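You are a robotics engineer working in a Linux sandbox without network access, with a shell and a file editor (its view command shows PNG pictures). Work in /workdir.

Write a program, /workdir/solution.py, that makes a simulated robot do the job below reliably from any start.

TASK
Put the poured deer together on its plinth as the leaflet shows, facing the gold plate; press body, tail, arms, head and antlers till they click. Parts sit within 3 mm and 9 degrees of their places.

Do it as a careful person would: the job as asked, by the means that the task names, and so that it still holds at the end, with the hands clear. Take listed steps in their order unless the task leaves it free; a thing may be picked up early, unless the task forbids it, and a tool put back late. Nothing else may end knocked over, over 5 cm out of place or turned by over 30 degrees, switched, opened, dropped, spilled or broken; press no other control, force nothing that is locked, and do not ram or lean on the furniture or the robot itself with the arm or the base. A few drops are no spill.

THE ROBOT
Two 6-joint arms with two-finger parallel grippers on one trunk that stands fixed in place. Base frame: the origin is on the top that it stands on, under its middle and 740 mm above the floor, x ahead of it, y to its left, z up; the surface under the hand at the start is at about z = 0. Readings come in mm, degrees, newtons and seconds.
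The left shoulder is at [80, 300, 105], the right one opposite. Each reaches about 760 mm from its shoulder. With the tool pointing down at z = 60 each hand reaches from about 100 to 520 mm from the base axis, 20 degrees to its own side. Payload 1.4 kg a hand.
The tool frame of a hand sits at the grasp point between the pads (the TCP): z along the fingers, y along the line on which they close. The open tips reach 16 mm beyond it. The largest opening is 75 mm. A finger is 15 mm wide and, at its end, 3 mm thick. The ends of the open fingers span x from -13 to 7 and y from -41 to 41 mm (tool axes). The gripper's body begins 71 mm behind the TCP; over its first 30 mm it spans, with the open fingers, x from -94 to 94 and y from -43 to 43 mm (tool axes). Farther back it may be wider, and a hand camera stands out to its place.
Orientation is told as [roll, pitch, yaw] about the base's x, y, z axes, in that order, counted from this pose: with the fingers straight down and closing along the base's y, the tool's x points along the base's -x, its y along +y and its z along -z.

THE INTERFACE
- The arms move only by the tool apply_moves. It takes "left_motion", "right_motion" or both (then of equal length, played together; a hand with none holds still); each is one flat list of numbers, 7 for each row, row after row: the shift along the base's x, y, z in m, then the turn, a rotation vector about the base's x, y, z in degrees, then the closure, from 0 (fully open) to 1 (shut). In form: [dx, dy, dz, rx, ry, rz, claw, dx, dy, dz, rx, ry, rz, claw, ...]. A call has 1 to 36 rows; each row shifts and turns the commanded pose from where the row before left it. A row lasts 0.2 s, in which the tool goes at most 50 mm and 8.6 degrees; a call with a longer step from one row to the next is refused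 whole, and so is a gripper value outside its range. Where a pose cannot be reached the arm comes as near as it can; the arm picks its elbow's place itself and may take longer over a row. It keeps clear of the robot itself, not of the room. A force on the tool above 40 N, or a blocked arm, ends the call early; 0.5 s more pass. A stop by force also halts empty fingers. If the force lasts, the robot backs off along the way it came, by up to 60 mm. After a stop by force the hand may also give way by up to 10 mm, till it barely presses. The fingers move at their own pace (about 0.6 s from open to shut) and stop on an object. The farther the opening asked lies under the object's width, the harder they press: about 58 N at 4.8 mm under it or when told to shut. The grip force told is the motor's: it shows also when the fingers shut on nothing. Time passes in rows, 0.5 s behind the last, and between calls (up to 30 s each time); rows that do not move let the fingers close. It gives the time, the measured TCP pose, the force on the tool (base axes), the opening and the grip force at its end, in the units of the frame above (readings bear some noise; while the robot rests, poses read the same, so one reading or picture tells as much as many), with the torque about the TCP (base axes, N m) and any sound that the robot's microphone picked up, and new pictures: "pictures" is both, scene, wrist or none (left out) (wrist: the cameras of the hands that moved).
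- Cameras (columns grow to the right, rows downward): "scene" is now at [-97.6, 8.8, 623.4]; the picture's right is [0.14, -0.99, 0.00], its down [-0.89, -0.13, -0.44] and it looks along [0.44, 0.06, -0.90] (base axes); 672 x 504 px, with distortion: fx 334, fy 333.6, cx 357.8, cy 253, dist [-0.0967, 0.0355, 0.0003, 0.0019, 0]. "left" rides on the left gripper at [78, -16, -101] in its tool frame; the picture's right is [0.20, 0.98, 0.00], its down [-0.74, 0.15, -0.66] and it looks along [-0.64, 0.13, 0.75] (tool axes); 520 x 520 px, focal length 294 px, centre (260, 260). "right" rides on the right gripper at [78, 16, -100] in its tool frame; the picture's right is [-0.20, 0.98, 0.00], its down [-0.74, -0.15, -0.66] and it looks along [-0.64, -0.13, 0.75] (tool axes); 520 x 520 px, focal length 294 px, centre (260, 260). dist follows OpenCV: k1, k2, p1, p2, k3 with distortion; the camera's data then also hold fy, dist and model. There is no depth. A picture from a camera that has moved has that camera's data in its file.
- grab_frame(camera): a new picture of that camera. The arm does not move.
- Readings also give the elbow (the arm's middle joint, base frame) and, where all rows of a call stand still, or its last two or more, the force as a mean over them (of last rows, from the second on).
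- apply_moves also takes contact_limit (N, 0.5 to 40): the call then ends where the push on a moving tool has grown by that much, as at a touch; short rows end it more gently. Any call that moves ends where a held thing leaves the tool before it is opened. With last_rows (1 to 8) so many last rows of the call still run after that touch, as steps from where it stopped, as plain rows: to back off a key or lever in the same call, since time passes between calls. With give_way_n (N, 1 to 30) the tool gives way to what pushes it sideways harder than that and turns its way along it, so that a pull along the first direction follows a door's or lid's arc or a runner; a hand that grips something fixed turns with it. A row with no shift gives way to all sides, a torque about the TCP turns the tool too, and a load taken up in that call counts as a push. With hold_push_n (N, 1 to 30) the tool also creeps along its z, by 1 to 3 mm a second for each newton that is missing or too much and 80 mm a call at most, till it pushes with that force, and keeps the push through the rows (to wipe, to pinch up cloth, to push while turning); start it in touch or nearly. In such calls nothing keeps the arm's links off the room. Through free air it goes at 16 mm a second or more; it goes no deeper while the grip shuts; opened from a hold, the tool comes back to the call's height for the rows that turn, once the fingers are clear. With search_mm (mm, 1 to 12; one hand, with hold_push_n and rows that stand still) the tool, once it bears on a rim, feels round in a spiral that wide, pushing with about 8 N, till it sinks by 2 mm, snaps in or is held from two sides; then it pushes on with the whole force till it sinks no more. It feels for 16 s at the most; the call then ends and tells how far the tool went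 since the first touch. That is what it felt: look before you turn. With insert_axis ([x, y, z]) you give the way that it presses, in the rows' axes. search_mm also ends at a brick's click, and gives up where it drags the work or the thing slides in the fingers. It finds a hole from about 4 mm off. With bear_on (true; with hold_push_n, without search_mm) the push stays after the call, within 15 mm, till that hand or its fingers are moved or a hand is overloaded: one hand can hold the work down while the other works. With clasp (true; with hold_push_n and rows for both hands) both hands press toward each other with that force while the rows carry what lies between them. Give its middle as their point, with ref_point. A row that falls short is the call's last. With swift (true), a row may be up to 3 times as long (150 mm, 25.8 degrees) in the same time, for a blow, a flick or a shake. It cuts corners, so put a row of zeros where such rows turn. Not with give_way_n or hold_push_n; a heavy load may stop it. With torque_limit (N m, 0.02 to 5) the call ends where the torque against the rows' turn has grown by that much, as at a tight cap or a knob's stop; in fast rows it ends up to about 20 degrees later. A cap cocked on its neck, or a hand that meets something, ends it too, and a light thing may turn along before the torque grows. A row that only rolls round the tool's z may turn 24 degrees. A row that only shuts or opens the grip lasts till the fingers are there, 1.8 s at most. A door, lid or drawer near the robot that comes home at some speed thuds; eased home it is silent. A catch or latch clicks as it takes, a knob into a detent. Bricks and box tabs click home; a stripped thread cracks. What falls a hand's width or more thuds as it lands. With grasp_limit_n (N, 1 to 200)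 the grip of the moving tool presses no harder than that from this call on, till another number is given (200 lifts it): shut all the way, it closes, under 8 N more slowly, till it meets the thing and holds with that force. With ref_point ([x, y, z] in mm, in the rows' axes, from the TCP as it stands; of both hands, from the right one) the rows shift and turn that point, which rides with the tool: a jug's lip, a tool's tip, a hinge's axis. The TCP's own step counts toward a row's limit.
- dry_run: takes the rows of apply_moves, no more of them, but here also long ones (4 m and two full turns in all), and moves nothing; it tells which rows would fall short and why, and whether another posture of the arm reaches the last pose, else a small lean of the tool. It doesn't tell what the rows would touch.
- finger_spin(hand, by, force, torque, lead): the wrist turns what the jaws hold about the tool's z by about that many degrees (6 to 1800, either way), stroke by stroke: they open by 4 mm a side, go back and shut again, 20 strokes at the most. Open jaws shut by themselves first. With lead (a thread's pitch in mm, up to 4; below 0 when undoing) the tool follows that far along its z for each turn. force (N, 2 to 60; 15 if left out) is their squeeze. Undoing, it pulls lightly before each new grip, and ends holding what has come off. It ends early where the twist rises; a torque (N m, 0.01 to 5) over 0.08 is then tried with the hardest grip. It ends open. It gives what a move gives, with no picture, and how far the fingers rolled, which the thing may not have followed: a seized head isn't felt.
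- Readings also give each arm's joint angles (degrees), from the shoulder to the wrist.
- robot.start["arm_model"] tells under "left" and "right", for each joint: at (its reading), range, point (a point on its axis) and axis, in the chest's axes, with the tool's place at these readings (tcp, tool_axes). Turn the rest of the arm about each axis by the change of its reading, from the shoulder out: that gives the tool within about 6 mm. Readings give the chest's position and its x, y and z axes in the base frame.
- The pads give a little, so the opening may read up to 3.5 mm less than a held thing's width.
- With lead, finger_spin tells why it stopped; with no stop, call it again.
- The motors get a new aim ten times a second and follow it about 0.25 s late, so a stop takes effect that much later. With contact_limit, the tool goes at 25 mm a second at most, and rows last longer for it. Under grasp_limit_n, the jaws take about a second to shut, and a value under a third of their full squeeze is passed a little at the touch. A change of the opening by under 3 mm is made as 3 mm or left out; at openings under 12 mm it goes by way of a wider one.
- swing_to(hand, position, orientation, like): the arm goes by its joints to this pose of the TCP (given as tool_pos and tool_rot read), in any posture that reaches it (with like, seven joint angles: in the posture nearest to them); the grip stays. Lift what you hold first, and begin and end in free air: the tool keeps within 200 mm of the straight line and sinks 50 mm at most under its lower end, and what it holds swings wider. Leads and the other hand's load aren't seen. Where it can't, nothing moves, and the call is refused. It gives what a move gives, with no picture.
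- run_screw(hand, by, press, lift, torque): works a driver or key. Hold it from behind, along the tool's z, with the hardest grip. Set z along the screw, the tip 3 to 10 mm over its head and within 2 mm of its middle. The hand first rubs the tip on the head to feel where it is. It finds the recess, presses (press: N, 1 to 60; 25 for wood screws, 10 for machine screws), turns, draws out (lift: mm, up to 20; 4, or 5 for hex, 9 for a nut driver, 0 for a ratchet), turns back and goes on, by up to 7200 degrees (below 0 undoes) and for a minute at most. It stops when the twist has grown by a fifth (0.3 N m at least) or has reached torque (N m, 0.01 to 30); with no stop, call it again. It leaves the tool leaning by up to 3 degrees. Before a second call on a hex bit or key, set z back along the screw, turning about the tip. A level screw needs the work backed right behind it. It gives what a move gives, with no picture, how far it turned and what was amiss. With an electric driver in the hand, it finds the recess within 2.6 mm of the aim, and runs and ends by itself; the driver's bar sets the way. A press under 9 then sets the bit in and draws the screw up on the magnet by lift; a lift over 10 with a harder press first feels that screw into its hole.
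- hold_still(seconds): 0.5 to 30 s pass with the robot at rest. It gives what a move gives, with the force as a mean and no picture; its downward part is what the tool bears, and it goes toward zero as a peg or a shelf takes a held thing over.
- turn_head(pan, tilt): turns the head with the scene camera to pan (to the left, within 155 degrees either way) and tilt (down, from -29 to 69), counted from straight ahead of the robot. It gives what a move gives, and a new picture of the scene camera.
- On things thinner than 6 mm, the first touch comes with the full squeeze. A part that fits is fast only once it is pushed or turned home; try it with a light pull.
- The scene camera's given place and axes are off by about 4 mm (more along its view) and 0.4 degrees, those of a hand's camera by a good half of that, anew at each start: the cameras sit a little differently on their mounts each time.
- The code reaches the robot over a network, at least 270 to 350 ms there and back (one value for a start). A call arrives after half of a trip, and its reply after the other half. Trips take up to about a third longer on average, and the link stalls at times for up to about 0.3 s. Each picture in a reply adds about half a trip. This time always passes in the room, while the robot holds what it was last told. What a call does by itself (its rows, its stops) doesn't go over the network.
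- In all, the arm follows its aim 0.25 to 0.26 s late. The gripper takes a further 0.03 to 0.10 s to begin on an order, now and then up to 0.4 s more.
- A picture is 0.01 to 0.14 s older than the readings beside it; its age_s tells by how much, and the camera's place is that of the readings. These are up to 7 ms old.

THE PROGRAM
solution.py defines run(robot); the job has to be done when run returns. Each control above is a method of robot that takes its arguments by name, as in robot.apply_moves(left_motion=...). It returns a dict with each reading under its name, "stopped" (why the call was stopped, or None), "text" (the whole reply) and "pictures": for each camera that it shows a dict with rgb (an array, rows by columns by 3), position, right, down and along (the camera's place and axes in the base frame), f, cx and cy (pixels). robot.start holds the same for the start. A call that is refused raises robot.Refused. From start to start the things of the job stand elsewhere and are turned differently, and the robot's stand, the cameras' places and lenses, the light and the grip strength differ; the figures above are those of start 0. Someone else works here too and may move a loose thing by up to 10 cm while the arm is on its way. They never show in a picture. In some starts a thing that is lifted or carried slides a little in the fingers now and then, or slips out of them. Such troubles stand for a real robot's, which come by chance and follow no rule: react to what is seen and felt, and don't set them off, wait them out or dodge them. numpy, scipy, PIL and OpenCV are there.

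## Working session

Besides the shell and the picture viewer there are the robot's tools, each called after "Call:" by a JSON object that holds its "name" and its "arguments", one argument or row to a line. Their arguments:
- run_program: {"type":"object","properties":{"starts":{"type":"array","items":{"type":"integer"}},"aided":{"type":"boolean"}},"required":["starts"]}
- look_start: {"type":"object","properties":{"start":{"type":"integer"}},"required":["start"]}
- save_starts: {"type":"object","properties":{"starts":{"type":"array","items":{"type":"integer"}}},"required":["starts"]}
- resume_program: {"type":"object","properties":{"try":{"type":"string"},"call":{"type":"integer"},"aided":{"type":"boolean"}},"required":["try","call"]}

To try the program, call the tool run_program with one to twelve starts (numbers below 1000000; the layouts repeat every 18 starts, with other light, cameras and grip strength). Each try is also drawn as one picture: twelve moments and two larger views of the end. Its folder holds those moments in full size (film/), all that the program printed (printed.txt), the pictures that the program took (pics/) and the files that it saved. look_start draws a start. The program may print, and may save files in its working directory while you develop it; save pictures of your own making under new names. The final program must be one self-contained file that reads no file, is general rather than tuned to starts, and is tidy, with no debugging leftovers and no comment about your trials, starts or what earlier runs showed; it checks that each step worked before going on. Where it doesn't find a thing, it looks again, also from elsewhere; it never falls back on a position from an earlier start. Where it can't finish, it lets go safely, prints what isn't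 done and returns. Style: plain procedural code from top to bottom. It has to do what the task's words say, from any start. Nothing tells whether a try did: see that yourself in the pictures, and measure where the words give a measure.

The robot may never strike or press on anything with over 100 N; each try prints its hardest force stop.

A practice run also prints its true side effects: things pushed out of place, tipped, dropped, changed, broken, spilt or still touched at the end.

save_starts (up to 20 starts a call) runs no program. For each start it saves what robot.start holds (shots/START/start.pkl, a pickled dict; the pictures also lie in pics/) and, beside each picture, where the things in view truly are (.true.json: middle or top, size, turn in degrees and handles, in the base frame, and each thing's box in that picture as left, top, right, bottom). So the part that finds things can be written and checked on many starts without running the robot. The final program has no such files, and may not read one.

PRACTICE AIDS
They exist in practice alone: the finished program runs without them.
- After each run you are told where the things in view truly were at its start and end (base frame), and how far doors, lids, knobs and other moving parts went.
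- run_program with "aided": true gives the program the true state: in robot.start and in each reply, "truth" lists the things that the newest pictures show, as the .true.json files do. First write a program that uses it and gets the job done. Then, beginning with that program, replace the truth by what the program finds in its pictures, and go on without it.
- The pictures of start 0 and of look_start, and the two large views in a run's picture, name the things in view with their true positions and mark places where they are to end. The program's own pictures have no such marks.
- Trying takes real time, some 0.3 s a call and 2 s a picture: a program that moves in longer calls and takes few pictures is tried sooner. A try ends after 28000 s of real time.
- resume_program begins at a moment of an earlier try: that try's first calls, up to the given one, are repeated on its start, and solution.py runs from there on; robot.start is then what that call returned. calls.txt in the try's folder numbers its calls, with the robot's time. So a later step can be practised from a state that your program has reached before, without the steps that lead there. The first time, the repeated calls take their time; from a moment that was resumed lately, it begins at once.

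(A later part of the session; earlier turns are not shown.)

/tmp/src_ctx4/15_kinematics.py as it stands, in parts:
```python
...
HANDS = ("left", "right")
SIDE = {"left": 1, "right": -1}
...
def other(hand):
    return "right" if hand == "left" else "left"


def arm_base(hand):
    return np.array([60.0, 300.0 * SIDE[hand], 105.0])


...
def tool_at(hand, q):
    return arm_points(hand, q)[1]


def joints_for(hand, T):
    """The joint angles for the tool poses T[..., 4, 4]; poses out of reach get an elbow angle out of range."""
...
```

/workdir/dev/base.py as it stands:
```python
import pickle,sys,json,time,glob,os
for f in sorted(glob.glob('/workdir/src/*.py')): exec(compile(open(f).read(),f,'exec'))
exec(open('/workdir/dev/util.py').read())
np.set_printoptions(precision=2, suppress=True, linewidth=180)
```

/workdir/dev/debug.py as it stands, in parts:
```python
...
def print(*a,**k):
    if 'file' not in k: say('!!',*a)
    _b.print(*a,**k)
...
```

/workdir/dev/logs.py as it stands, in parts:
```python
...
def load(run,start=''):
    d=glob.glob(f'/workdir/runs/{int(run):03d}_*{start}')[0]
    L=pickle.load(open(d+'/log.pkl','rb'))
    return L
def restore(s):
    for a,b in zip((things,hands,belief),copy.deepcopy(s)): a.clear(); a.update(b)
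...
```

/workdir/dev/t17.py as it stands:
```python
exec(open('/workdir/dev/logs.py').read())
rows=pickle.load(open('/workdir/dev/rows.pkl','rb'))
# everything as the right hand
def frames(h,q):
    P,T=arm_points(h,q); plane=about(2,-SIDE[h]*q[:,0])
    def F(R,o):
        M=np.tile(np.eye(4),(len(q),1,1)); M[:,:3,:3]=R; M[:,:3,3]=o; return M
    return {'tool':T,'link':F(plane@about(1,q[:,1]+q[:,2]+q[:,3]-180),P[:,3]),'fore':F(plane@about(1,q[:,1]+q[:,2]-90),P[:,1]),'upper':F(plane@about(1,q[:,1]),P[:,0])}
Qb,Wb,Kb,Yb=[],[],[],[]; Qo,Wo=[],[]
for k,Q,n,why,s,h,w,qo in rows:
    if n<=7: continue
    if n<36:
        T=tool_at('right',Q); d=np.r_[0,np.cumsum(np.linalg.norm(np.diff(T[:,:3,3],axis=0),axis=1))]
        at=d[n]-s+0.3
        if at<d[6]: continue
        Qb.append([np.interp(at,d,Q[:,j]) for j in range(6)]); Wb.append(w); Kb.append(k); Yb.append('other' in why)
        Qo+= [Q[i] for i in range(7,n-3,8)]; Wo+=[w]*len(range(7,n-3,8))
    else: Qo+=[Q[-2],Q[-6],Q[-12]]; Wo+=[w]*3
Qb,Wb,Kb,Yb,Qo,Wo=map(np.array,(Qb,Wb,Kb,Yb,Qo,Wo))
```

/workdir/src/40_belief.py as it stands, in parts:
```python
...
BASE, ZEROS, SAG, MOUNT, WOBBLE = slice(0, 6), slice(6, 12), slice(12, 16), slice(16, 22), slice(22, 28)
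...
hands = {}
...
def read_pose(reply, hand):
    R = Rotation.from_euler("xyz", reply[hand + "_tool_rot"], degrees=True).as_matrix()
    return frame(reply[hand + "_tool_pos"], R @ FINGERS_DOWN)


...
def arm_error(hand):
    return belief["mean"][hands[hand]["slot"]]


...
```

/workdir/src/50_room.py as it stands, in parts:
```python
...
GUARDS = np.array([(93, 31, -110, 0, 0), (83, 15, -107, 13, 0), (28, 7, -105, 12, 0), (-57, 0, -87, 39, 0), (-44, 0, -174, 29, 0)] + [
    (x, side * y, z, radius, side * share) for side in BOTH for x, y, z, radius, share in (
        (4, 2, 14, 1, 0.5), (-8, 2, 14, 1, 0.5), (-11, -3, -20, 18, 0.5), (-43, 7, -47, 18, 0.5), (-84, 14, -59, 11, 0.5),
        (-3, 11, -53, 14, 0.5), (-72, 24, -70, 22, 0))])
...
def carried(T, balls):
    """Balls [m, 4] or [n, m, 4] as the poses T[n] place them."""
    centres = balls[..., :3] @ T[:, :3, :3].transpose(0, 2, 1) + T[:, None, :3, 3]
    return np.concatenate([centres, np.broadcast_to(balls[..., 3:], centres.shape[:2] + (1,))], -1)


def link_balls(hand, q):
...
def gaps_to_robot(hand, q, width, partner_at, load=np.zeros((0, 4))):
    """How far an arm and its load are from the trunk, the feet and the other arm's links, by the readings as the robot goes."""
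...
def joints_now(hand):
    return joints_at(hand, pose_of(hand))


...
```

Call:
{"name": "run_program", "arguments": {
  "starts": [126,127,128,129,148,154],
  "aided": true
}}

```text
start 126: the program ran to its end; ended at 2674 s after 875 calls; force stops 0; side effects: none; picture: runs/034_start126/film.png
truly, at the start (base frame, mm): figure plinth middle [196.0, 44.0, 32.0], turned -109.0 degrees; deer leg middle [153.0, 228.0, 18.0], turned 179.0 degrees; deer leg middle [285.0, 173.0, 18.0], turned 28.0 degrees; bell collar middle [494.0, -184.0, 6.0], turned 89.0 degrees; deer body middle [345.0, 87.0, 37.0], turned -157.0 degrees; deer head middle [310.0, 409.0, 23.0], turned -176.0 degrees; deer tail middle [348.0, -90.0, 51.0], turned -91.0 degrees; deer arm middle [168.0, -120.0, 10.0], turned -53.0 degrees; antler middle [337.0, -48.0, 61.0], turned 179.0 degrees; deer arm middle [391.0, -327.0, 10.0], turned 111.0 degrees; antler middle [336.0, -174.0, 61.0], turned -1.0 degrees; deer leaflet middle [577.0, 189.0, 133.0], turned -79.0 degrees; figure parts rack middle [344.0, -90.0, 22.0], turned -91.0 degrees
truly, at the end (base frame, mm): figure plinth middle [193.0, 39.0, 32.0], turned -109.0 degrees; deer leg middle [199.0, 55.0, 32.0], turned 114.0 degrees; deer leg middle [188.0, 22.0, 32.0], turned -43.0 degrees; bell collar middle [189.0, 41.0, 106.0], turned -111.0 degrees; deer body middle [198.0, 37.0, 87.0], turned -109.0 degrees; deer head middle [189.0, 40.0, 135.0], turned -108.0 degrees; deer tail middle [225.0, 28.0, 74.0], turned -109.0 degrees; deer arm middle [181.0, 5.0, 89.0], turned -109.0 degrees; antler middle [186.0, 20.0, 176.0], turned -109.0 degrees; deer arm middle [205.0, 73.0, 89.0], turned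 -109.0 degrees; antler middle [199.0, 59.0, 176.0], turned -109.0 degrees
tail: the tail has slipped out of the right hand
tail: the right arm can't go on
tail: the tail had to be pushed to where it can be taken hold of
tail: the tail had to be pushed to where it can be taken hold of
orange arm: the orange arm has slipped out of the left hand
green arm: the green arm has slipped out of the right hand
collar: the collar has slipped out of the right hand
head: the head has slipped out of the left hand
blue antler: the blue antler has slipped out of the left hand
The deer is put together.

start 127: the program ran to its end; ended at 2596 s after 851 calls; force stops 0; side effects: none; picture: runs/034_start127/film.png
truly, at the start (base frame, mm): figure plinth middle [414.0, 221.0, 32.0], turned 7.0 degrees; deer leg middle [156.0, -31.0, 18.0], turned -61.0 degrees; deer leg middle [309.0, 7.0, 18.0], turned 111.0 degrees; bell collar middle [272.0, -104.0, 6.0], turned -22.0 degrees; deer body middle [475.0, 28.0, 37.0], turned -121.0 degrees; deer head middle [172.0, 211.0, 23.0], turned -2.0 degrees; deer tail middle [415.0, -143.0, 51.0], turned -87.0 degrees; deer arm middle [251.0, -257.0, 10.0], turned 139.0 degrees; antler middle [402.0, -102.0, 61.0], turned -177.0 degrees; deer arm middle [312.0, -178.0, 10.0], turned -42.0 degrees; antler middle [408.0, -227.0, 61.0], turned 3.0 degrees; figure parts rack middle [411.0, -143.0, 22.0], turned -87.0 degrees; deer leaflet middle [654.0, 61.0, 133.0], turned -95.0 degrees
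truly, at the end (base frame, mm): figure plinth middle [412.0, 221.0, 32.0], turned 8.0 degrees; deer leg middle [396.0, 219.0, 32.0], turned -179.0 degrees; bell collar middle [413.0, 217.0, 107.0], turned 11.0 degrees; deer body middle [412.0, 226.0, 87.0], turned 8.0 degrees; deer head middle [412.0, 217.0, 136.0], turned 9.0 degrees; deer tail middle [408.0, 255.0, 74.0], turned 9.0 degrees; antler middle [430.0, 224.0, 177.0], turned 10.0 degrees; deer arm middle [377.0, 217.0, 89.0], turned 7.0 degrees; antler middle [390.0, 218.0, 175.0], turned 9.0 degrees
body: the body has slipped out of the left hand
body: the body had to be pushed to where it can be taken hold of
collar: the collar has slipped out of the left hand
head: the head has slipped out of the left hand
gold antler: the gold antler has slipped out of the right hand
blue antler: the blue antler has slipped out of the left hand
The deer is put together.

start 128: the program ran to its end; ended at 2742 s after 949 calls; force stops 0; side effects: none; picture: runs/034_start128/film.png
truly, at the start (base frame, mm): figure plinth middle [202.0, 221.0, 32.0], turned -161.0 degrees; deer leg middle [286.0, -54.0, 18.0], turned -26.0 degrees; deer leg middle [273.0, 14.0, 18.0], turned -159.0 degrees; bell collar middle [409.0, -58.0, 6.0], turned -35.0 degrees; deer body middle [523.0, 247.0, 37.0], turned 31.0 degrees; deer head middle [199.0, 87.0, 23.0], turned -84.0 degrees; deer tail middle [389.0, -264.0, 51.0], turned -99.0 degrees; deer arm middle [216.0, -110.0, 10.0], turned -93.0 degrees; antler middle [384.0, -221.0, 61.0], turned 171.0 degrees; deer arm middle [221.0, -222.0, 10.0], turned 144.0 degrees; antler middle [365.0, -346.0, 61.0], turned -9.0 degrees; figure parts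 rack middle [385.0, -264.0, 22.0], turned -99.0 degrees; deer leaflet middle [624.0, -83.0, 133.0], turned -99.0 degrees
truly, at the end (base frame, mm): figure plinth middle [196.0, 203.0, 32.0], turned -136.0 degrees; deer leg middle [209.0, 215.0, 32.0], turned -58.0 degrees; deer leg middle [184.0, 192.0, 32.0], turned -163.0 degrees; bell collar middle [193.0, 207.0, 107.0], turned -139.0 degrees; deer body middle [200.0, 200.0, 87.0], turned -136.0 degrees; deer head middle [193.0, 205.0, 136.0], turned -135.0 degrees; deer tail middle [220.0, 179.0, 74.0], turned -137.0 degrees; deer arm middle [171.0, 178.0, 89.0], turned -136.0 degrees; antler middle [180.0, 186.0, 176.0], turned -133.0 degrees; deer arm middle [222.0, 229.0, 89.0], turned -136.0 degrees; antler middle [365.0, -346.0, 61.0], turned -8.0 degrees
orange arm: the orange arm has slipped out of the left hand
orange arm: the right arm can't go on
collar: the collar has slipped out of the left hand
head: the right arm can't go on
gold antler: the gold antler has slipped out of the right hand
gold antler: the right arm can't go on
gold antler: the right arm can't go on
gold antler: the right arm can't go on
gold antler: the right arm can't go on
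gold antler: the right arm can't go on
gold antler: the gold antler does not click
gold antler: the right arm can't go on
gold antler: the gold antler does not click
gold antler: the gold antler does not click
gold antler: the gold antler does not click
gold antler: the gold antler does not click
gold antler: the right arm can't go on
gold antler: the gold antler does not click
gold antler: the gold antler does not click
gold antler: the right arm can't go on
Stopping: the gold antler could not be brought home.
The hands could not be cleared: the right arm can't go on.
Not done: gold antler, blue antler.

start 129: the program ran to its end; ended at 2026 s after 673 calls; force stops 0; side effects: none; picture: runs/034_start129/film.png
truly, at the start (base frame, mm): figure plinth middle [180.0, 83.0, 32.0], turned 2.0 degrees; deer leg middle [489.0, -57.0, 18.0], turned -172.0 degrees; deer leg middle [396.0, -70.0, 18.0], turned -150.0 degrees; bell collar middle [383.0, -1.0, 6.0], turned -35.0 degrees; deer body middle [510.0, 242.0, 37.0], turned 109.0 degrees; deer head middle [311.0, 356.0, 23.0], turned 159.0 degrees; deer tail middle [292.0, -172.0, 51.0], turned -96.0 degrees; deer arm middle [465.0, -321.0, 10.0], turned 153.0 degrees; antler middle [286.0, -129.0, 61.0], turned 174.0 degrees; deer arm middle [245.0, -178.0, 10.0], turned -50.0 degrees; antler middle [272.0, -254.0, 61.0], turned -6.0 degrees; figure parts rack middle [289.0, -171.0, 22.0], turned -96.0 degrees; deer leaflet middle [666.0, -35.0, 133.0], turned -91.0 degrees
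truly, at the end (base frame, mm): figure plinth middle [210.0, 109.0, 32.0], turned -23.0 degrees; deer leg middle [194.0, 115.0, 32.0], turned -136.0 degrees; bell collar middle [208.0, 105.0, 106.0], turned -24.0 degrees; deer body middle [212.0, 113.0, 87.0], turned -23.0 degrees; deer head middle [208.0, 105.0, 135.0], turned -23.0 degrees; deer tail middle [223.0, 140.0, 74.0], turned -22.0 degrees; deer arm middle [243.0, 95.0, 89.0], turned -23.0 degrees; antler middle [229.0, 101.0, 176.0], turned -24.0 degrees; deer arm middle [177.0, 122.0, 89.0], turned -22.0 degrees; antler middle [191.0, 117.0, 176.0], turned -24.0 degrees; figure parts rack middle [288.0, -172.0, 22.0], turned -96.0 degrees
first leg: the first leg is not where it should be
green arm: the green arm has slipped out of the left hand
head: the head has slipped out of the left hand
gold antler: the gold antler has slipped out of the right hand
The deer is put together.

start 148: the program ran to its end; ended at 2676 s after 917 calls; force stops 0; side effects: none; picture: runs/034_start148/film.png
truly, at the start (base frame, mm): figure plinth middle [297.0, 70.0, 32.0], turned -147.0 degrees; deer leg middle [205.0, 260.0, 18.0], turned -176.0 degrees; deer leg middle [297.0, 230.0, 18.0], turned 80.0 degrees; bell collar middle [158.0, -118.0, 6.0], turned -125.0 degrees; deer body middle [128.0, 47.0, 37.0], turned 87.0 degrees; deer head middle [125.0, 178.0, 23.0], turned -167.0 degrees; deer tail middle [323.0, -149.0, 51.0], turned -72.0 degrees; deer arm middle [394.0, -333.0, 10.0], turned -81.0 degrees; antler middle [299.0, -113.0, 61.0], turned -162.0 degrees; deer arm middle [425.0, 74.0, 10.0], turned -63.0 degrees; antler middle [338.0, -233.0, 61.0], turned 18.0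 degrees; figure parts rack middle [319.0, -150.0, 22.0], turned -72.0 degrees; deer leaflet middle [582.0, 111.0, 133.0], turned -90.0 degrees
truly, at the end (base frame, mm): figure plinth middle [297.0, 70.0, 32.0], turned -148.0 degrees; deer leg middle [312.0, 79.0, 32.0], turned 33.0 degrees; deer leg middle [283.0, 61.0, 32.0], turned -8.0 degrees; bell collar middle [295.0, 74.0, 106.0], turned -148.0 degrees; deer body middle [300.0, 66.0, 87.0], turned -148.0 degrees; deer head middle [295.0, 74.0, 136.0], turned -147.0 degrees; deer tail middle [315.0, 41.0, 74.0], turned -149.0 degrees; deer arm middle [267.0, 51.0, 89.0], turned -147.0 degrees; antler middle [282.0, 59.0, 176.0], turned -147.0 degrees; deer arm middle [327.0, 89.0, 89.0], turned -148.0 degrees; antler middle [316.0, 81.0, 175.0], turned -146.0 degrees
body: the body has slipped out of the left hand
tail: the tail has slipped out of the right hand
orange arm: the orange arm has slipped out of the right hand
collar: the collar is not where it should be
collar: the collar has slipped out of the left hand
gold antler: the gold antler has slipped out of the right hand
The deer is put together.

start 154: the program ran to its end; ended at 2246 s after 773 calls; force stops 0; side effects: none; picture: runs/034_start154/film.png
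truly, at the start (base frame, mm): figure plinth middle [204.0, 52.0, 32.0], turned 159.0 degrees; deer leg middle [384.0, 314.0, 18.0], turned -72.0 degrees; deer leg middle [423.0, 70.0, 18.0], turned 2.0 degrees; bell collar middle [227.0, -96.0, 6.0], turned -111.0 degrees; deer body middle [138.0, 209.0, 37.0], turned -167.0 degrees; deer head middle [448.0, 387.0, 23.0], turned -174.0 degrees; deer tail middle [348.0, -203.0, 51.0], turned -63.0 degrees; deer arm middle [319.0, 152.0, 10.0], turned -133.0 degrees; antler middle [319.0, -171.0, 61.0], turned -153.0 degrees; deer arm middle [228.0, -257.0, 10.0], turned 168.0 degrees; antler middle [376.0, -284.0, 61.0], turned 27.0 degrees; figure parts rack middle [345.0, -205.0, 22.0], turned -63.0 degrees; deer leaflet middle [576.0, 33.0, 133.0], turned -96.0 degrees
truly, at the end (base frame, mm): figure plinth middle [203.0, 51.0, 32.0], turned 159.0 degrees; deer leg middle [188.0, 57.0, 32.0], turned -77.0 degrees; bell collar middle [205.0, 56.0, 106.0], turned 159.0 degrees; deer body middle [202.0, 47.0, 87.0], turned 159.0 degrees; deer head middle [205.0, 55.0, 136.0], turned 157.0 degrees; deer tail middle [191.0, 20.0, 74.0], turned 160.0 degrees; deer arm middle [170.0, 64.0, 89.0], turned 160.0 degrees; antler middle [186.0, 59.0, 176.0], turned 157.0 degrees; antler middle [224.0, 43.0, 175.0], turned 158.0 degrees; figure parts rack middle [344.0, -205.0, 22.0], turned -64.0 degrees
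body: the fingers missed the body
orange arm: the orange arm has slipped out of the right hand
collar: the collar has slipped out of the left hand
head: the head has slipped out of the left hand
gold antler: the gold antler has slipped out of the right hand
blue antler: the blue antler has slipped out of the right hand
The deer is put together.
```

```bash
cd /workdir; export OMP_NUM_THREADS=1 OPENBLAS_NUM_THREADS=1; grep -n "~\|!!\|plan " runs/034_start128/out.txt | grep -v "touch\|snap" | sed -n 14,90p | cut -c1-250; grep -B4 "can't go on" runs/034_start126/out.txt | cut -c1-250
```

```text
154:[253] plan orange arm left to right 10.8 pad [ 22.   3. -17.] tilt 20  7s
160:[266] plan orange arm right to body 2.4 pad [8. 0. 7.] tilt 65 30 0s
161:[268]   ~ right hand out of reach, approached as far as the arm can: row 26 (row 26: the arm would meet the other arm; short by 9.0 mm and 1.0 degrees)
162:[269] !! orange arm: the right arm can't go on
165:[277] plan orange arm right to body 6.5 pad [ 8. -0.  7.] tilt 45 30 0s
183:[307] plan green arm right to left 12.0 pad [ 22.  -3. -18.] tilt 20  1s
189:[319] plan green arm right to left 10.1 pad [ 22.  -3. -18.] tilt 20  1s
195:[336] plan green arm left to body 4.0 pad [ 5. -0.  8.] tilt 53 0 0s
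210:[356] plan collar left to body 4.1 pad [-1. -1. 10.] tilt 14 14 2s
215:[366] plan collar left to body 2.4 pad [-0. -0. 10.] tilt 14 15 1s
217:[369] !! collar: the collar has slipped out of the left hand
265:[398] plan collar right to body 7.5 pad [ 3. -4.  8.] tilt 32 74 2s
271:[414] plan collar right to body 6.5 pad [ 4. -4.  6.] tilt 32 73 2s
289:[448] plan head right to body 3.7 pad [-1. -5. 15.] tilt 40 39 0s
297:[466] plan head right to body 3.4 pad [-0. -4. 15.] tilt 39 43 0s
301:[469]   ~ right hand out of reach, approached as far as the arm can: row 1 (row 1: the arm would meet the other arm; short by 6.0 mm and 0.0 degrees)
302:[470] !! head: the right arm can't go on
307:[477] plan head right to body 7.3 pad [ 1. -4. 14.] tilt 45 42 1s
335:[502] plan head right to PRESS 3.9 pad [-1. -5. 15.] tilt 33  0s
349:[527] plan gold antler right to head 5.4 pad [ 2. -0. 14.] tilt 39 39 0s
356:[542] plan gold antler right to head 3.7 pad [ 1. -0. 15.] tilt 39 39 0s
358:[544]   ~ heard: thud
359:[545] !! gold antler: the gold antler has slipped out of the right hand
378:[570] plan gold antler left to right 15.7 pad [-0.  3.  7.] tilt 10  5s
384:[584] plan gold antler left to right 14.1 pad [0. 2. 7.] tilt 10  4s
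396:[599] plan gold antler right to head 6.3 pad [ 9.  0. 31.] tilt 48 81 0s
409:[617] plan gold antler right to PRESS 12.6 pad [ 2. -0. 14.] tilt 40  0s
410:[620]   ~ right hand out of reach, approached as far as the arm can: row 16 (row 16: the arm would meet the other arm; short by 7.0 mm and 1.0 degrees)
411:[621] !! gold antler: the right arm can't go on
414:[632] plan gold antler right to PRESS 16.5 pad [ 2. -0. 14.] tilt 41  0s
415:[635]   ~ right hand out of reach, approached as far as the arm can: row 35 (row 35: the arm would meet the other arm; short by 6.0 mm and 1.0 degrees)
416:[636] !! gold antler: the right arm can't go on
419:[646] plan gold antler right to PRESS 20.5 pad [ 2. -0. 14.] tilt 41  0s
420:[649]   ~ right hand out of reach, approached as far as the arm can: row 36 (row 36: the arm would meet the other arm; short by 10.0 mm and 1.0 degrees)
421:[650]   ~ right hand out of reach, approached as far as the arm can: row 1 (row 1: the arm would meet the other arm; short by 6.0 mm and 1.0 degrees)
422:[650] !! gold antler: the right arm can't go on
425:[660] plan gold antler right to PRESS 24.2 pad [ 2. -0. 14.] tilt 41  0s
426:[663]   ~ right hand out of reach, approached as far as the arm can: row 35 (row 35: the arm would meet the other arm; short by 8.0 mm and 1.0 degrees)
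427:[664] !! gold antler: the right arm can't go on
430:[674] plan gold antler right to PRESS 28.4 pad [ 2. -0. 14.] tilt 41  0s
431:[677]   ~ right hand out of reach, approached as far as the arm can: row 35 (row 35: the arm would meet the other arm; short by 4.0 mm and 1.0 degrees)
432:[678] !! gold antler: the right arm can't go on
435:[688] plan gold antler right to PRESS 29.9 pad [ 3. -0. 30.] tilt 91  0s
445:[707] !! gold antler: the gold antler does not click
448:[717] plan gold antler right to PRESS 29.3 pad [ 2. -0. 10.] tilt 31  0s
459:[735]   ~ right hand out of reach, approached as far as the arm can: row 7 (row 7: the arm would meet the other arm; short by 4.0 mm and 0.0 degrees)
460:[736] !! gold antler: the right arm can't go on
463:[747] plan gold antler right to PRESS 32.3 pad [ 2. -0. 10.] tilt 32  0s
476:[769] !! gold antler: the gold antler does not click
479:[779] plan gold antler right to PRESS 34.5 pad [ 3. -0. 30.] tilt 92  0s
489:[801] !! gold antler: the gold antler does not click
492:[811] plan gold antler right to PRESS 35.6 pad [ 2. -0. 10.] tilt 32  0s
505:[833] !! gold antler: the gold antler does not click
508:[843] plan gold antler right to PRESS 37.8 pad [ 3. -0. 30.] tilt 93  0s
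518:[863] !! gold antler: the gold antler does not click
521:[873] plan gold antler right to PRESS 38.9 pad [ 2. -0. 10.] tilt 33  0s
522:[876]   ~ right hand out of reach, approached as far as the arm can: row 36 (row 36: the arm would meet the other arm; short by 5.0 mm and 1.0 degrees)
523:[877] !! gold antler: the right arm can't go on
526:[887] plan gold antler right to PRESS 42.7 pad [ 6.  0. 18.] tilt 83  0s
536:[907] !! gold antler: the gold antler does not click
539:[918] plan gold antler right to PRESS 44.8 pad [ 2. -0. 10.] tilt 32  0s
553:[941] !! gold antler: the gold antler does not click
554:[944]   ~ right hand out of reach, approached as far as the arm can: row 1 (row 1: the arm would meet the other arm; short by 5.0 mm and 0.0 degrees)
555:[945] !! gold antler: the right arm can't go on
556:[945] !! Stopping: the gold antler could not be brought home.
557:[948]   ~ right hand out of reach, approached as far as the arm can: row 1 (row 1: the arm would meet the other arm; short by 7.0 mm and 0.0 degrees)
558:[949] !! The hands could not be cleared: the right arm can't go on.
559:[949] !! Not done: gold antler, blue antler.
[203] FALLEN tail True [260.1  11.1   7.6] up [-0.28, -0.95, 0.16] tilt 80 low -0.7 None truth [([263.0, 12.0, 7.0], 80, -108.0)] 30s
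[203] plan tail right to rack 36.3 pad [-1.  2. 13.] tilt 35 45 70s
[208] look r body:96 orar:95 goan:66 right:78 plin:100 tail:100 file:91 sele:85
[209]   ~ right hand out of reach, approached as far as the arm can: row 1 (row 1: joint 6 at its end (1 is at the shoulder); short by 6.0 mm and 2.0 degrees)
[210] !! tail: the right arm can't go on
```

```bash
cd /workdir; export OMP_NUM_THREADS=1 OPENBLAS_NUM_THREADS=1; cat dev/t23.py; cat > dev/t30.py <<'E'
exec(open('/workdir/dev/logs.py').read())
for d in sys.argv[1:]:
    L=pickle.load(open(d+'/log.pkl','rb')); M=pickle.load(open(d+'/moves.pkl','rb'))
    for c,k,kw,r in M:
        if 'would meet' in r['text']:
            restore([e for e in L if e['call']<=c][-1]['after'])
            for x in HANDS: hands[x]['read']=read_pose(r,x); hands[x]['width']=r[x+'_grip_width']
            h=re.search(r'(\w+) hand out of reach',r['text'])[1]; o=other(h)
            q=joints_for(h,hands[h]['read'])[None]; w=hands[h]['width']; qo=joints_for(o,hands[o]['read'])
            g=(GUARDS[:, :4] + w * GUARDS[:, 4:] * (0, 1, 0, 0)) * (1, -SIDE[h], 1, 1)
            B=np.concatenate([carried(tool_at(h,q),g),link_balls(h,q)[:,3:]],1)[0]; K=link_balls(o,qo[None])[0]; K[4:,3]+=14
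            K=np.vstack([K,(*arm_base(o),62)])
            D=np.linalg.norm(B[:,None,:3]-K[None,:,:3],axis=2)-B[:,3:]-K[:,3]
            i,j=np.unravel_index(D.argmin(),D.shape)
            print(d[-8:],c,h,q[0].round(),qo.round(),'w',w,'model %.0f'%gaps_to_robot(h,q+arm_error(h)[ZEROS],w,joints_now(o))[0],'pair',i,j,'%.0f'%D.min(),B[i,:3].round(),re.search(r'would meet ([\w ]+)',r['text'])[1])
E
python dev/t30.py runs/034_start128 runs/031_start112
```

```text
exec(open('/workdir/dev/t17.py').read())
start_belief(pickle.load(open('shots/1/start.pkl','rb')))
P=lambda x:np.percentile(x,[0,1,5,25,50,75,95,99,100]).round(1)
for h in HANDS:
    g=gaps_to_robot(h,Qb,Wb,PARKED); print(h,P(g),'other',P(g[Yb]),[P(g[~Yb&(Kb==k)]) for k in range(4)],sep='\n')
    g=gaps_to_robot(h,Qo,Wo,PARKED); print('ok',len(g),[(g<v).sum() for v in (-2,-6,-10,-20)])
start128 268 right [ 83.  36.  42.  70. 110.  34.] [-54. -24.  99.  60.  92.   1.] w 18.3 model 25 pair 25 5 25 [124. 194. 406.] the other arm
start128 469 right [ 83.  33.  52.  54. 115.  28.] [-55. -25. 100.  60.  91.   0.] w 50.8 model 22 pair 25 5 22 [124. 198. 402.] the other arm
start128 620 right [ 85.  23.  59.  56. 117.  34.] [-55. -24. 100.  60.  91.   0.] w 21.1 model 19 pair 25 4 18 [ 99. 158. 431.] the other arm
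start128 635 right [ 85.  23.  60.  56. 117.  34.] [-56. -25. 101.  59.  91.   0.] w 20.6 model 19 pair 25 4 19 [101. 158. 429.] the other arm
start128 649 right [ 85.  24.  58.  57. 116.  34.] [-56. -25. 100.  60.  91.  -0.] w 21.3 model 20 pair 25 4 19 [104. 162. 430.] the other arm
start128 650 right [ 85.  24.  58.  57. 116.  34.] [-56. -25. 100.  60.  91.  -0.] w 21.3 model 20 pair 25 4 19 [103. 162. 430.] the other arm
start128 663 right [ 85.  24.  58.  57. 117.  34.] [-55. -25. 100.  60.  91.   1.] w 20.6 model 19 pair 25 4 19 [100. 160. 431.] the other arm
start128 677 right [ 85.  25.  56.  58. 117.  34.] [-55. -25. 100.  60.  91.   1.] w 21.0 model 20 pair 25 4 19 [102. 163. 432.] the other arm
start128 735 right [ 82.  40.  34.  78. 110.  34.] [-56. -25. 100.  60.  90.  -0.] w 21.1 model 22 pair 25 5 22 [126. 200. 402.] the other arm
start128 876 right [ 83.  35.  40.  72. 111.  34.] [-56. -25. 101.  60.  90.  -0.] w 20.9 model 22 pair 25 5 22 [120. 190. 417.] the other arm
start128 944 right [ 83.  40.  33.  78. 110.  34.] [-56. -25. 100.  60.  91.   0.] w 21.0 model 21 pair 25 5 21 [124. 199. 405.] the other arm
start128 948 right [ 83.  40.  33.  78. 110.  34.] [-56. -25. 100.  60.  91.   0.] w 21.0 model 21 pair 25 5 21 [124. 200. 404.] the other arm
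start112 455 right [ 85.  30.  81.  48. 104.  73.] [-55. -25. 100.  60.  89.  -2.] w 60.4 model 4 pair 25 1 28 [104. 190. 261.] the robot
start112 474 right [  87.   32.   80.   54.   85. -104.] [-54. -26. 100.  60.  90.  -1.] w 61.0 model 2 pair 25 1 14 [ 89. 194. 241.] the robot
start112 494 right [80. 34. 74. 53. 93. 69.] [-55. -25.  99.  60.  90.  -1.] w 61.2 model 4 pair 17 10 32 [ 99. 202. 130.] the robot
start112 515 right [  82.   35.   75.   59.   75. -109.] [-56. -25. 100.  59.  89.  -2.] w 59.6 model 3 pair 8 10 28 [ 83. 196. 122.] the robot
start112 532 right [70. 57. 46. 75. 65. 57.] [-56. -25. 100.  60.  90.  -2.] w 59.6 model 3 pair 17 10 40 [138. 214.  98.] the robot
start112 534 right [70. 57. 46. 75. 65. 57.] [-56. -25. 100.  60.  90.  -2.] w 59.6 model 3 pair 17 10 40 [138. 214.  98.] the robot
start112 554 right [ 89.  24.  88.  38. 133.  73.] [-54. -25. 100.  60.  90.  -1.] w 59.6 model 11 pair 25 2 10 [ 70. 174. 288.] the other arm
start112 557 right [ 89.  24.  87.  38. 133.  74.] [-54. -25. 100.  60.  91.  -1.] w 59.6 model 11 pair 25 2 10 [ 69. 173. 290.] the other arm
start112 560 right [ 89.  23.  87.  38. 133.  73.] [-54. -25. 100.  60.  91.  -1.] w 59.6 model 11 pair 25 2 11 [ 70. 173. 290.] the other arm
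start112 563 right [ 89.  23.  87.  38. 133.  74.] [-54. -25. 100.  60.  91.  -1.] w 59.6 model 11 pair 25 2 10 [ 70. 173. 291.] the other arm
start112 566 right [ 89.  23.  87.  38. 133.  73.] [-54. -25. 100.  60.  90.  -1.] w 59.6 model 11 pair 25 2 11 [ 70. 173. 291.] the other arm
start112 569 right [ 89.  23.  87.  38. 133.  73.] [-54. -25. 100.  60.  90.  -1.] w 59.6 model 11 pair 25 2 11 [ 70. 173. 291.] the other arm
```

```bash
cd /workdir; wc -l src/*.py; cat dev/mk.sh; cat src/50_room.py
```

```text
   119 src/10_geometry.py
   106 src/15_kinematics.py
   171 src/20_shapes.py
   199 src/30_vision.py
   255 src/40_belief.py
   145 src/50_room.py
   299 src/52_finding.py
    79 src/55_grasps.py
   356 src/60_plans.py
   212 src/70_moves.py
   458 src/75_looking.py
   299 src/80_handling.py
   151 src/90_job.py
  2849 total
#!/bin/bash
cd /workdir; cat src/*.py dev/debug.py dev/$1.py > solution.py; python -m py_compile solution.py && wc -l solution.py
# ---------------------------------------------------------------- keeping clear

BOOTH = (790, 670)
# Balls that fill the trunk's foot and the left arm's: x, y, z, radius.
FEET = np.array([(16, 11, 32, 38), (4, 5, 80, 31), (55, 300, 75, 58)] + [
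    (x, 300 + side * y, 44, 22) for x, y in ((35, 92), (61, 98), (81, 89), (88, 70), (88, 45)) for side in BOTH])
# Balls by which the robot keeps its right hand clear of itself: the same, and the share of the opening that adds to y.
GUARDS = np.array([(93, 31, -110, 0, 0), (83, 15, -107, 13, 0), (28, 7, -105, 12, 0), (-57, 0, -87, 39, 0), (-44, 0, -174, 29, 0)] + [
    (x, side * y, z, radius, side * share) for side in BOTH for x, y, z, radius, share in (
        (4, 2, 14, 1, 0.5), (-8, 2, 14, 1, 0.5), (-11, -3, -20, 18, 0.5), (-43, 7, -47, 18, 0.5), (-84, 14, -59, 11, 0.5),
        (-3, 11, -53, 14, 0.5), (-72, 24, -70, 22, 0))])


def distance_field(shape):
    """A grid of distances from a shape, below zero inside it."""
    step = max(2.0, np.ptp(shape["corners"], axis=0).max() / 70)
    low, high = shape["corners"].min(0) - 14, shape["corners"].max(0) + 14 + step
    grid = np.stack(np.meshgrid(*[np.arange(a, b, step) for a, b in zip(low, high)], indexing="ij"), -1).astype(np.float32)
    values = np.full(grid.shape[:3], np.inf, np.float32)
    for piece in shape["pieces"]:
        if piece["planes"] is not None:
            planes = piece["planes"].astype(np.float32)
            for layer, points in zip(values, grid):
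                np.minimum(layer, (points @ planes[:, :3].T + planes[:, 3]).max(-1), out=layer)
    return {"low": low, "high": grid[-1, -1, -1], "step": step, "values": values}


FIELDS = {name: distance_field(shape) for name, shape in {**SHAPES, "finger": FINGERS[1], "wrist": WRIST}.items()}


def distance_to(name, local):
    """How far points [n, 3] in a shape's own frame are from it."""
    field = FIELDS[name]
    inside = np.clip(local, field["low"], field["high"])
    near = map_coordinates(field["values"], ((inside - field["low"]) / field["step"]).T, order=1, mode="nearest")
    return np.where(near > 0, np.hypot(near, np.linalg.norm(local - inside, axis=1)), near)


def carried(T, balls):
    """Balls [m, 4] or [n, m, 4] as the poses T[n] place them."""
    centres = balls[..., :3] @ T[:, :3, :3].transpose(0, 2, 1) + T[:, None, :3, 3]
    return np.concatenate([centres, np.broadcast_to(balls[..., 3:], centres.shape[:2] + (1,))], -1)


def link_balls(hand, q):
    shoulder, elbow, forearm_end, wrist = np.moveaxis(arm_points(hand, q)[0], 1, 0)
    plane = about(2, -SIDE[hand] * q[:, 0])
    knuckle = elbow + 60 * (plane @ about(1, q[:, 1] + q[:, 2] - 90))[..., 2]
    motor = wrist + 70 * (plane @ about(1, q[:, 1:4].sum(1) - 180))[..., 0]
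    chain = [(shoulder + (elbow - shoulder) * t, 46) for t in (0.3, 0.55, 0.8)] + [(elbow, 55), (knuckle, 55)]
    chain += [(knuckle + (forearm_end - knuckle) * t, 46) for t in (0.25, 0.5, 0.75, 1)] + [(motor, 30)]
    return np.stack([np.c_[centre, np.full(len(q), radius)] for centre, radius in chain], 1)


def arm_balls(hand, q, width):
    """Balls [n, m, 4] that fill an arm at the joint angles q[n], with one opening or one for each."""
    shut = hand_balls(hand, 0)
    balls = shut + np.reshape(width, (-1, 1, 1)) * (hand_balls(hand, 1) - shut)
    balls = np.concatenate([carried(tool_at(hand, q), balls), link_balls(hand, q)], 1)
    return carried(base_error(hand, arm_error(hand))[None], balls.reshape(-1, 4)).reshape(balls.shape)


def gaps_to_things(balls, poses, far=25.0):
    """For each set of balls, the least gap to the table, the booth's walls and the things at poses; far at most."""
    centres, radii = balls[..., :3].reshape(-1, 3), balls[..., 3].ravel()
    gaps = np.minimum(np.minimum.reduce([centres[:, 2], BOOTH[0] - centres[:, 0], BOOTH[1] - np.abs(centres[:, 1])]) - radii, far)
    for name, pose in poses.items():
        corners = apply(pose, SHAPES[name]["corners"])
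        low, high = corners.min(0) - far, corners.max(0) + far
        near = np.flatnonzero(centres[:, 2] - radii < high[2])
        near = near[((centres[near] + radii[near, None] > low) & (centres[near] - radii[near, None] < high)).all(1)]
        if len(near):
            gaps[near] = np.minimum(gaps[near], distance_to(name, apply(inverse(pose), centres[near])) - radii[near])
    return gaps.reshape(balls.shape[:2]).min(1)


def gaps_between(balls, others):
    """For each set of balls, the least gap to the other balls [n, k, 4] or [1, k, 4]."""
    return np.min([(np.linalg.norm(balls[..., :3] - ball[:, None, :3], axis=-1) - balls[..., 3] - ball[:, 3:]).min(1)
                   for ball in np.moveaxis(others, 1, 0)], axis=0)


def gaps_to_hand(balls, width):
    """For each set of balls, given in a tool's frame, the least gap to that hand."""
    x, y, z, radius = np.moveaxis(balls, -1, 0)
    beside = np.stack([x, np.abs(y) - np.reshape(width, (-1, 1)) / 2, z], -1)
    gaps = np.minimum(distance_to("finger", beside.reshape(-1, 3)), distance_to("wrist", balls[..., :3].reshape(-1, 3)) - 6)
    return (gaps.reshape(x.shape) - radius).min(1)


def gaps_to_links(balls, hand, q):
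    """For each set of balls, the least gap to an arm's links at the joint angles q[n] or q[1], less the robot's margin."""
    links = link_balls(hand, q)
    links[:, 4:, 3] += 14
    return np.minimum(gaps_between(balls, links), gaps_between(balls, np.array([[(*arm_base(hand), 62)]])))


def gaps_to_arm(balls, hand, q, width, links=True):
    """For each set of balls, the least gap to an arm, or to its hand alone, at the joint angles q[n] or q[1]."""
    T = base_error(hand, arm_error(hand)) @ tool_at(hand, q)
    gaps = gaps_to_hand(carried(np.linalg.inv(T), balls), width)
    return np.minimum(gaps, gaps_to_links(balls, hand, q)) if links else gaps


def gaps_to_robot(hand, q, width, partner_at, load=np.zeros((0, 4))):
    """How far an arm and its load are from the trunk, the feet and the other arm's links, by the readings as the robot goes."""
    q = q - arm_error(hand)[ZEROS]
    guards = (GUARDS[:, :4] + np.reshape(width, (-1, 1, 1)) * GUARDS[:, 4:] * (0, 1, 0, 0)) * (1, -SIDE[hand], 1, 1)
    T = tool_at(hand, q)
    balls = np.concatenate([carried(T, guards), carried(T, load), link_balls(hand, q)[:, 3:]], 1)
    x, y, z, radius = np.moveaxis(balls, -1, 0)
    pole = np.hypot(x - 32 + z / 3, y) - 21
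    plate = np.sqrt(sum(np.maximum(off, 0) ** 2 for off in (np.abs(x - 60) - 35, np.abs(np.abs(y) - 300) - 100, z - 20)))
    return np.minimum.reduce([(np.minimum(pole, plate) - radius).min(1), gaps_to_links(balls, other(hand), partner_at[None]),
                              gaps_between(np.stack([x, np.abs(y), z, radius], -1), FEET[None])])


def padded(balls):
    """The balls with a margin that grows with their size."""
    return np.concatenate([balls[..., :3], balls[..., 3:] + 0.25 * np.minimum(balls[..., 3:], 20)], -1)


def joints_now(hand):
    return joints_at(hand, pose_of(hand))


def balls_now(hand):
    return arm_balls(hand, joints_now(hand)[None], hands[hand]["width"])[0]


def held_by(hand):
    return next((name for name in things if things[name]["on"] == hand), None)


def free_gaps(hand, q, width):
    """At each of the joint angles q[n], the least gap between the arm with its load and all else, as things stand."""
    name, partner, load = held_by(hand), other(hand), np.zeros((0, 4))
    if name:
        points = apply(things[name]["pose"], skin(name)[::max(len(skin(name)) // 150, 1)])
        load = np.c_[points, np.full(len(points), 0.5)]
    T = base_error(hand, arm_error(hand)) @ tool_at(hand, q)
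    balls = np.concatenate([padded(arm_balls(hand, q, width)), carried(T, load)], 1)
    return np.minimum.reduce([gaps_to_things(balls, poses_without(name)),
                              0.6 * gaps_to_robot(hand, q, width, joints_now(partner), load[::3]),
                              gaps_to_arm(balls, partner, joints_now(partner)[None], hands[partner]["width"], links=False)])
```

```bash
cd /workdir; cat src/15_kinematics.py; cat dev/t30.py; cat dev/t23.py
```

```text
# ---------------------------------------------------------------- the robot's arms

HANDS = ("left", "right")
SIDE = {"left": 1, "right": -1}
FINGERS_DOWN = np.diag([-1.0, 1.0, -1.0])
SHOULDER_OUT, UPPER_ARM, FOREARM, FOREARM_BEND, WRIST_LINK = 20.1, 264.0, 252.0, 13.73, 73.6
WRIST_IN_TOOL = np.array([-44.0, 0.0, -166.5])
JOINT_LOW = np.array([-100.0, -70, 26, -88, 22, -118])
JOINT_HIGH = np.array([125.0, 100, 163, 88, 158, 118])
JOINT_SPRINGS = np.radians([80, 80, 80, 10, 10, 10])  # N m for each degree that a joint lags behind its command
MOST_LAG = 15.5
PARKED = np.array([-55.0, -25, 100, 60, 90, 0])


def other(hand):
    return "right" if hand == "left" else "left"


def arm_base(hand):
    return np.array([60.0, 300.0 * SIDE[hand], 105.0])


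def about(axis, degrees):
    """Rotation matrices about x, y or z (0, 1, 2), for one angle or an array of them."""
    c, s = np.cos(np.radians(degrees)), np.sin(np.radians(degrees))
    R = np.zeros(np.shape(degrees) + (3, 3))
    i, j = (axis + 1) % 3, (axis + 2) % 3
    R[..., axis, axis], R[..., i, i], R[..., j, j], R[..., j, i], R[..., i, j] = 1, c, c, s, -s
    return R


def tool_axes(azimuth, tilt):
    """Fingers tilted from straight down toward the azimuth, with the camera on the side away from it."""
    return about(2, azimuth) @ about(1, -tilt) @ FINGERS_DOWN


def arm_points(hand, q):
    """Shoulder, elbow, end of the forearm and wrist, and the tool's pose, at the joint angles q[..., 6]."""
    q1, q2, q3, q4, q5, q6 = np.moveaxis(q, -1, 0)
    plane = about(2, -SIDE[hand] * q1)
    link = plane @ about(1, q2 + q3 + q4 - 180)
    shoulder = arm_base(hand) + SHOULDER_OUT * plane[..., 0]
    elbow = shoulder + UPPER_ARM * (plane @ about(1, q2))[..., 2]
    forearm_end = elbow + FOREARM * (plane @ about(1, q2 + q3 - FOREARM_BEND))[..., 2]
    wrist = forearm_end - WRIST_LINK * link[..., 2]
    T = np.zeros(np.shape(q1) + (4, 4))
    T[..., :3, :3] = link @ about(0, SIDE[hand] * (q5 - 90)) @ about(2, SIDE[hand] * q6) @ FINGERS_DOWN
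    T[..., :3, 3] = wrist - T[..., :3, :3] @ WRIST_IN_TOOL
    T[..., 3, 3] = 1
    return np.stack([shoulder, elbow, forearm_end, wrist], -2), T


def tool_at(hand, q):
    return arm_points(hand, q)[1]


def joints_for(hand, T):
    """The joint angles for the tool poses T[..., 4, 4]; poses out of reach get an elbow angle out of range."""
    wrist = T[..., :3, 3] + T[..., :3, :3] @ WRIST_IN_TOOL - arm_base(hand)
    swing = np.degrees(np.arctan2(wrist[..., 1], wrist[..., 0]))
    M = about(2, -swing) @ T[..., :3, :3] @ FINGERS_DOWN
    pitch = np.arctan2(M[..., 0, 2], M[..., 2, 2])
    sideways = -np.degrees(np.arcsin(np.clip(M[..., 1, 2], -1, 1)))
    roll = np.degrees(np.arctan2(M[..., 1, 0], M[..., 1, 1]))
    out = np.hypot(wrist[..., 0], wrist[..., 1]) - SHOULDER_OUT + WRIST_LINK * np.sin(pitch)
    high = wrist[..., 2] + WRIST_LINK * np.cos(pitch)
    cosine = (out ** 2 + high ** 2 - UPPER_ARM ** 2 - FOREARM ** 2) / (2 * UPPER_ARM * FOREARM)
    bend = np.arccos(np.clip(cosine, -1, 1))
    q2 = np.degrees(np.arctan2(out, high) - np.arctan2(FOREARM * np.sin(bend), UPPER_ARM + FOREARM * np.cos(bend)))
    q3 = np.degrees(bend) + FOREARM_BEND - 100 * np.maximum(cosine - 1, 0)
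    side = SIDE[hand]
    return np.stack([-side * swing, q2, q3, np.degrees(pitch) + 180 - q2 - q3, 90 + side * sideways, side * roll], -1)


def joint_room(q):
    """How far the joints are from their stops, from a straight elbow, and from folding the hand onto the upper arm."""
    points, T = arm_points("left", q)
    upper, camera = points[..., 1, :] - points[..., 0, :], T[..., :3, :] @ (83, -17, -109, 1) - points[..., 0, :]
    along = np.clip((camera * upper).sum(-1, keepdims=True) / UPPER_ARM ** 2, 0, 1)
    fold = q[..., 2] + q[..., 3] + 0.7 * np.maximum(q[..., 2] - 145, 0) + 0.25 * np.maximum(np.abs(q[..., 4] - 90) - 35, 0)
    folded = np.minimum(204 - fold, (np.linalg.norm(camera - along * upper, axis=-1) - 63) / 2)
    return np.minimum.reduce([np.minimum(q - JOINT_LOW, JOINT_HIGH - q).min(-1), (q[..., 2] - 22) / 2, folded])


def gravity_load(hand, q):
    """Roughly the torques (N m) that the arm's own weight puts on joints 2 to 5."""
    (shoulder, elbow, forearm_end, wrist), T = arm_points(hand, q)
    masses = ((1.4, (shoulder + elbow) / 2), (1.0, (elbow + forearm_end) / 2), (0.8, wrist), (0.7, wrist + 90 * T[:3, 2]))
    across = about(2, -SIDE[hand] * q[0])[:, 1]
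    axes = (across, across, across, SIDE[hand] * np.cross(across, unit(forearm_end - wrist)))
    return np.array([sum(0.0098 * m * np.cross(UP, at - joint) @ axes[i] for m, at in masses[i:])
                     for i, joint in enumerate((shoulder, elbow, forearm_end, wrist))])


def push_torques(hand, q, point):
    """The joints' torques (N m) for each newton with which the tool presses straight down at a point of its frame."""
    rows = np.stack([tool_at(hand, q + step)[..., 2, :] for step in np.vstack([np.zeros(6), 0.01 * np.eye(6)])])
    heights = (rows[..., :3] * point).sum(-1) + rows[..., 3]
    return np.moveaxis(heights[0] - heights[1:], 0, -1) / np.radians(0.01) / 1000


def hardest_push(hand, q, point):
    """The force (N) at which a joint lags too far behind its command, or that command meets its stop."""
    lag = push_torques(hand, q, point) / JOINT_SPRINGS
    allowed = np.minimum(np.where(lag > 0, JOINT_HIGH - q, q - JOINT_LOW), MOST_LAG)
    return (allowed / (np.abs(lag) + 1e-6)).min(-1)
exec(open('/workdir/dev/logs.py').read())
for d in sys.argv[1:]:
    L=pickle.load(open(d+'/log.pkl','rb')); M=pickle.load(open(d+'/moves.pkl','rb'))
    for c,k,kw,r in M:
        if 'would meet' in r['text']:
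            restore([e for e in L if e['call']<=c][-1]['after'])
            for x in HANDS: hands[x]['read']=read_pose(r,x); hands[x]['width']=r[x+'_grip_width']
            h=re.search(r'(\w+) hand out of reach',r['text'])[1]; o=other(h)
            q=joints_for(h,hands[h]['read'])[None]; w=hands[h]['width']; qo=joints_for(o,hands[o]['read'])
            g=(GUARDS[:, :4] + w * GUARDS[:, 4:] * (0, 1, 0, 0)) * (1, -SIDE[h], 1, 1)
            B=np.concatenate([carried(tool_at(h,q),g),link_balls(h,q)[:,3:]],1)[0]; K=link_balls(o,qo[None])[0]; K[4:,3]+=14
            K=np.vstack([K,(*arm_base(o),62)])
            D=np.linalg.norm(B[:,None,:3]-K[None,:,:3],axis=2)-B[:,3:]-K[:,3]
            i,j=np.unravel_index(D.argmin(),D.shape)
            print(d[-8:],c,h,q[0].round(),qo.round(),'w',w,'model %.0f'%gaps_to_robot(h,q+arm_error(h)[ZEROS],w,joints_now(o))[0],'pair',i,j,'%.0f'%D.min(),B[i,:3].round(),re.search(r'would meet ([\w ]+)',r['text'])[1])
exec(open('/workdir/dev/t17.py').read())
start_belief(pickle.load(open('shots/1/start.pkl','rb')))
P=lambda x:np.percentile(x,[0,1,5,25,50,75,95,99,100]).round(1)
for h in HANDS:
    g=gaps_to_robot(h,Qb,Wb,PARKED); print(h,P(g),'other',P(g[Yb]),[P(g[~Yb&(Kb==k)]) for k in range(4)],sep='\n')
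    g=gaps_to_robot(h,Qo,Wo,PARKED); print('ok',len(g),[(g<v).sum() for v in (-2,-6,-10,-20)])
```

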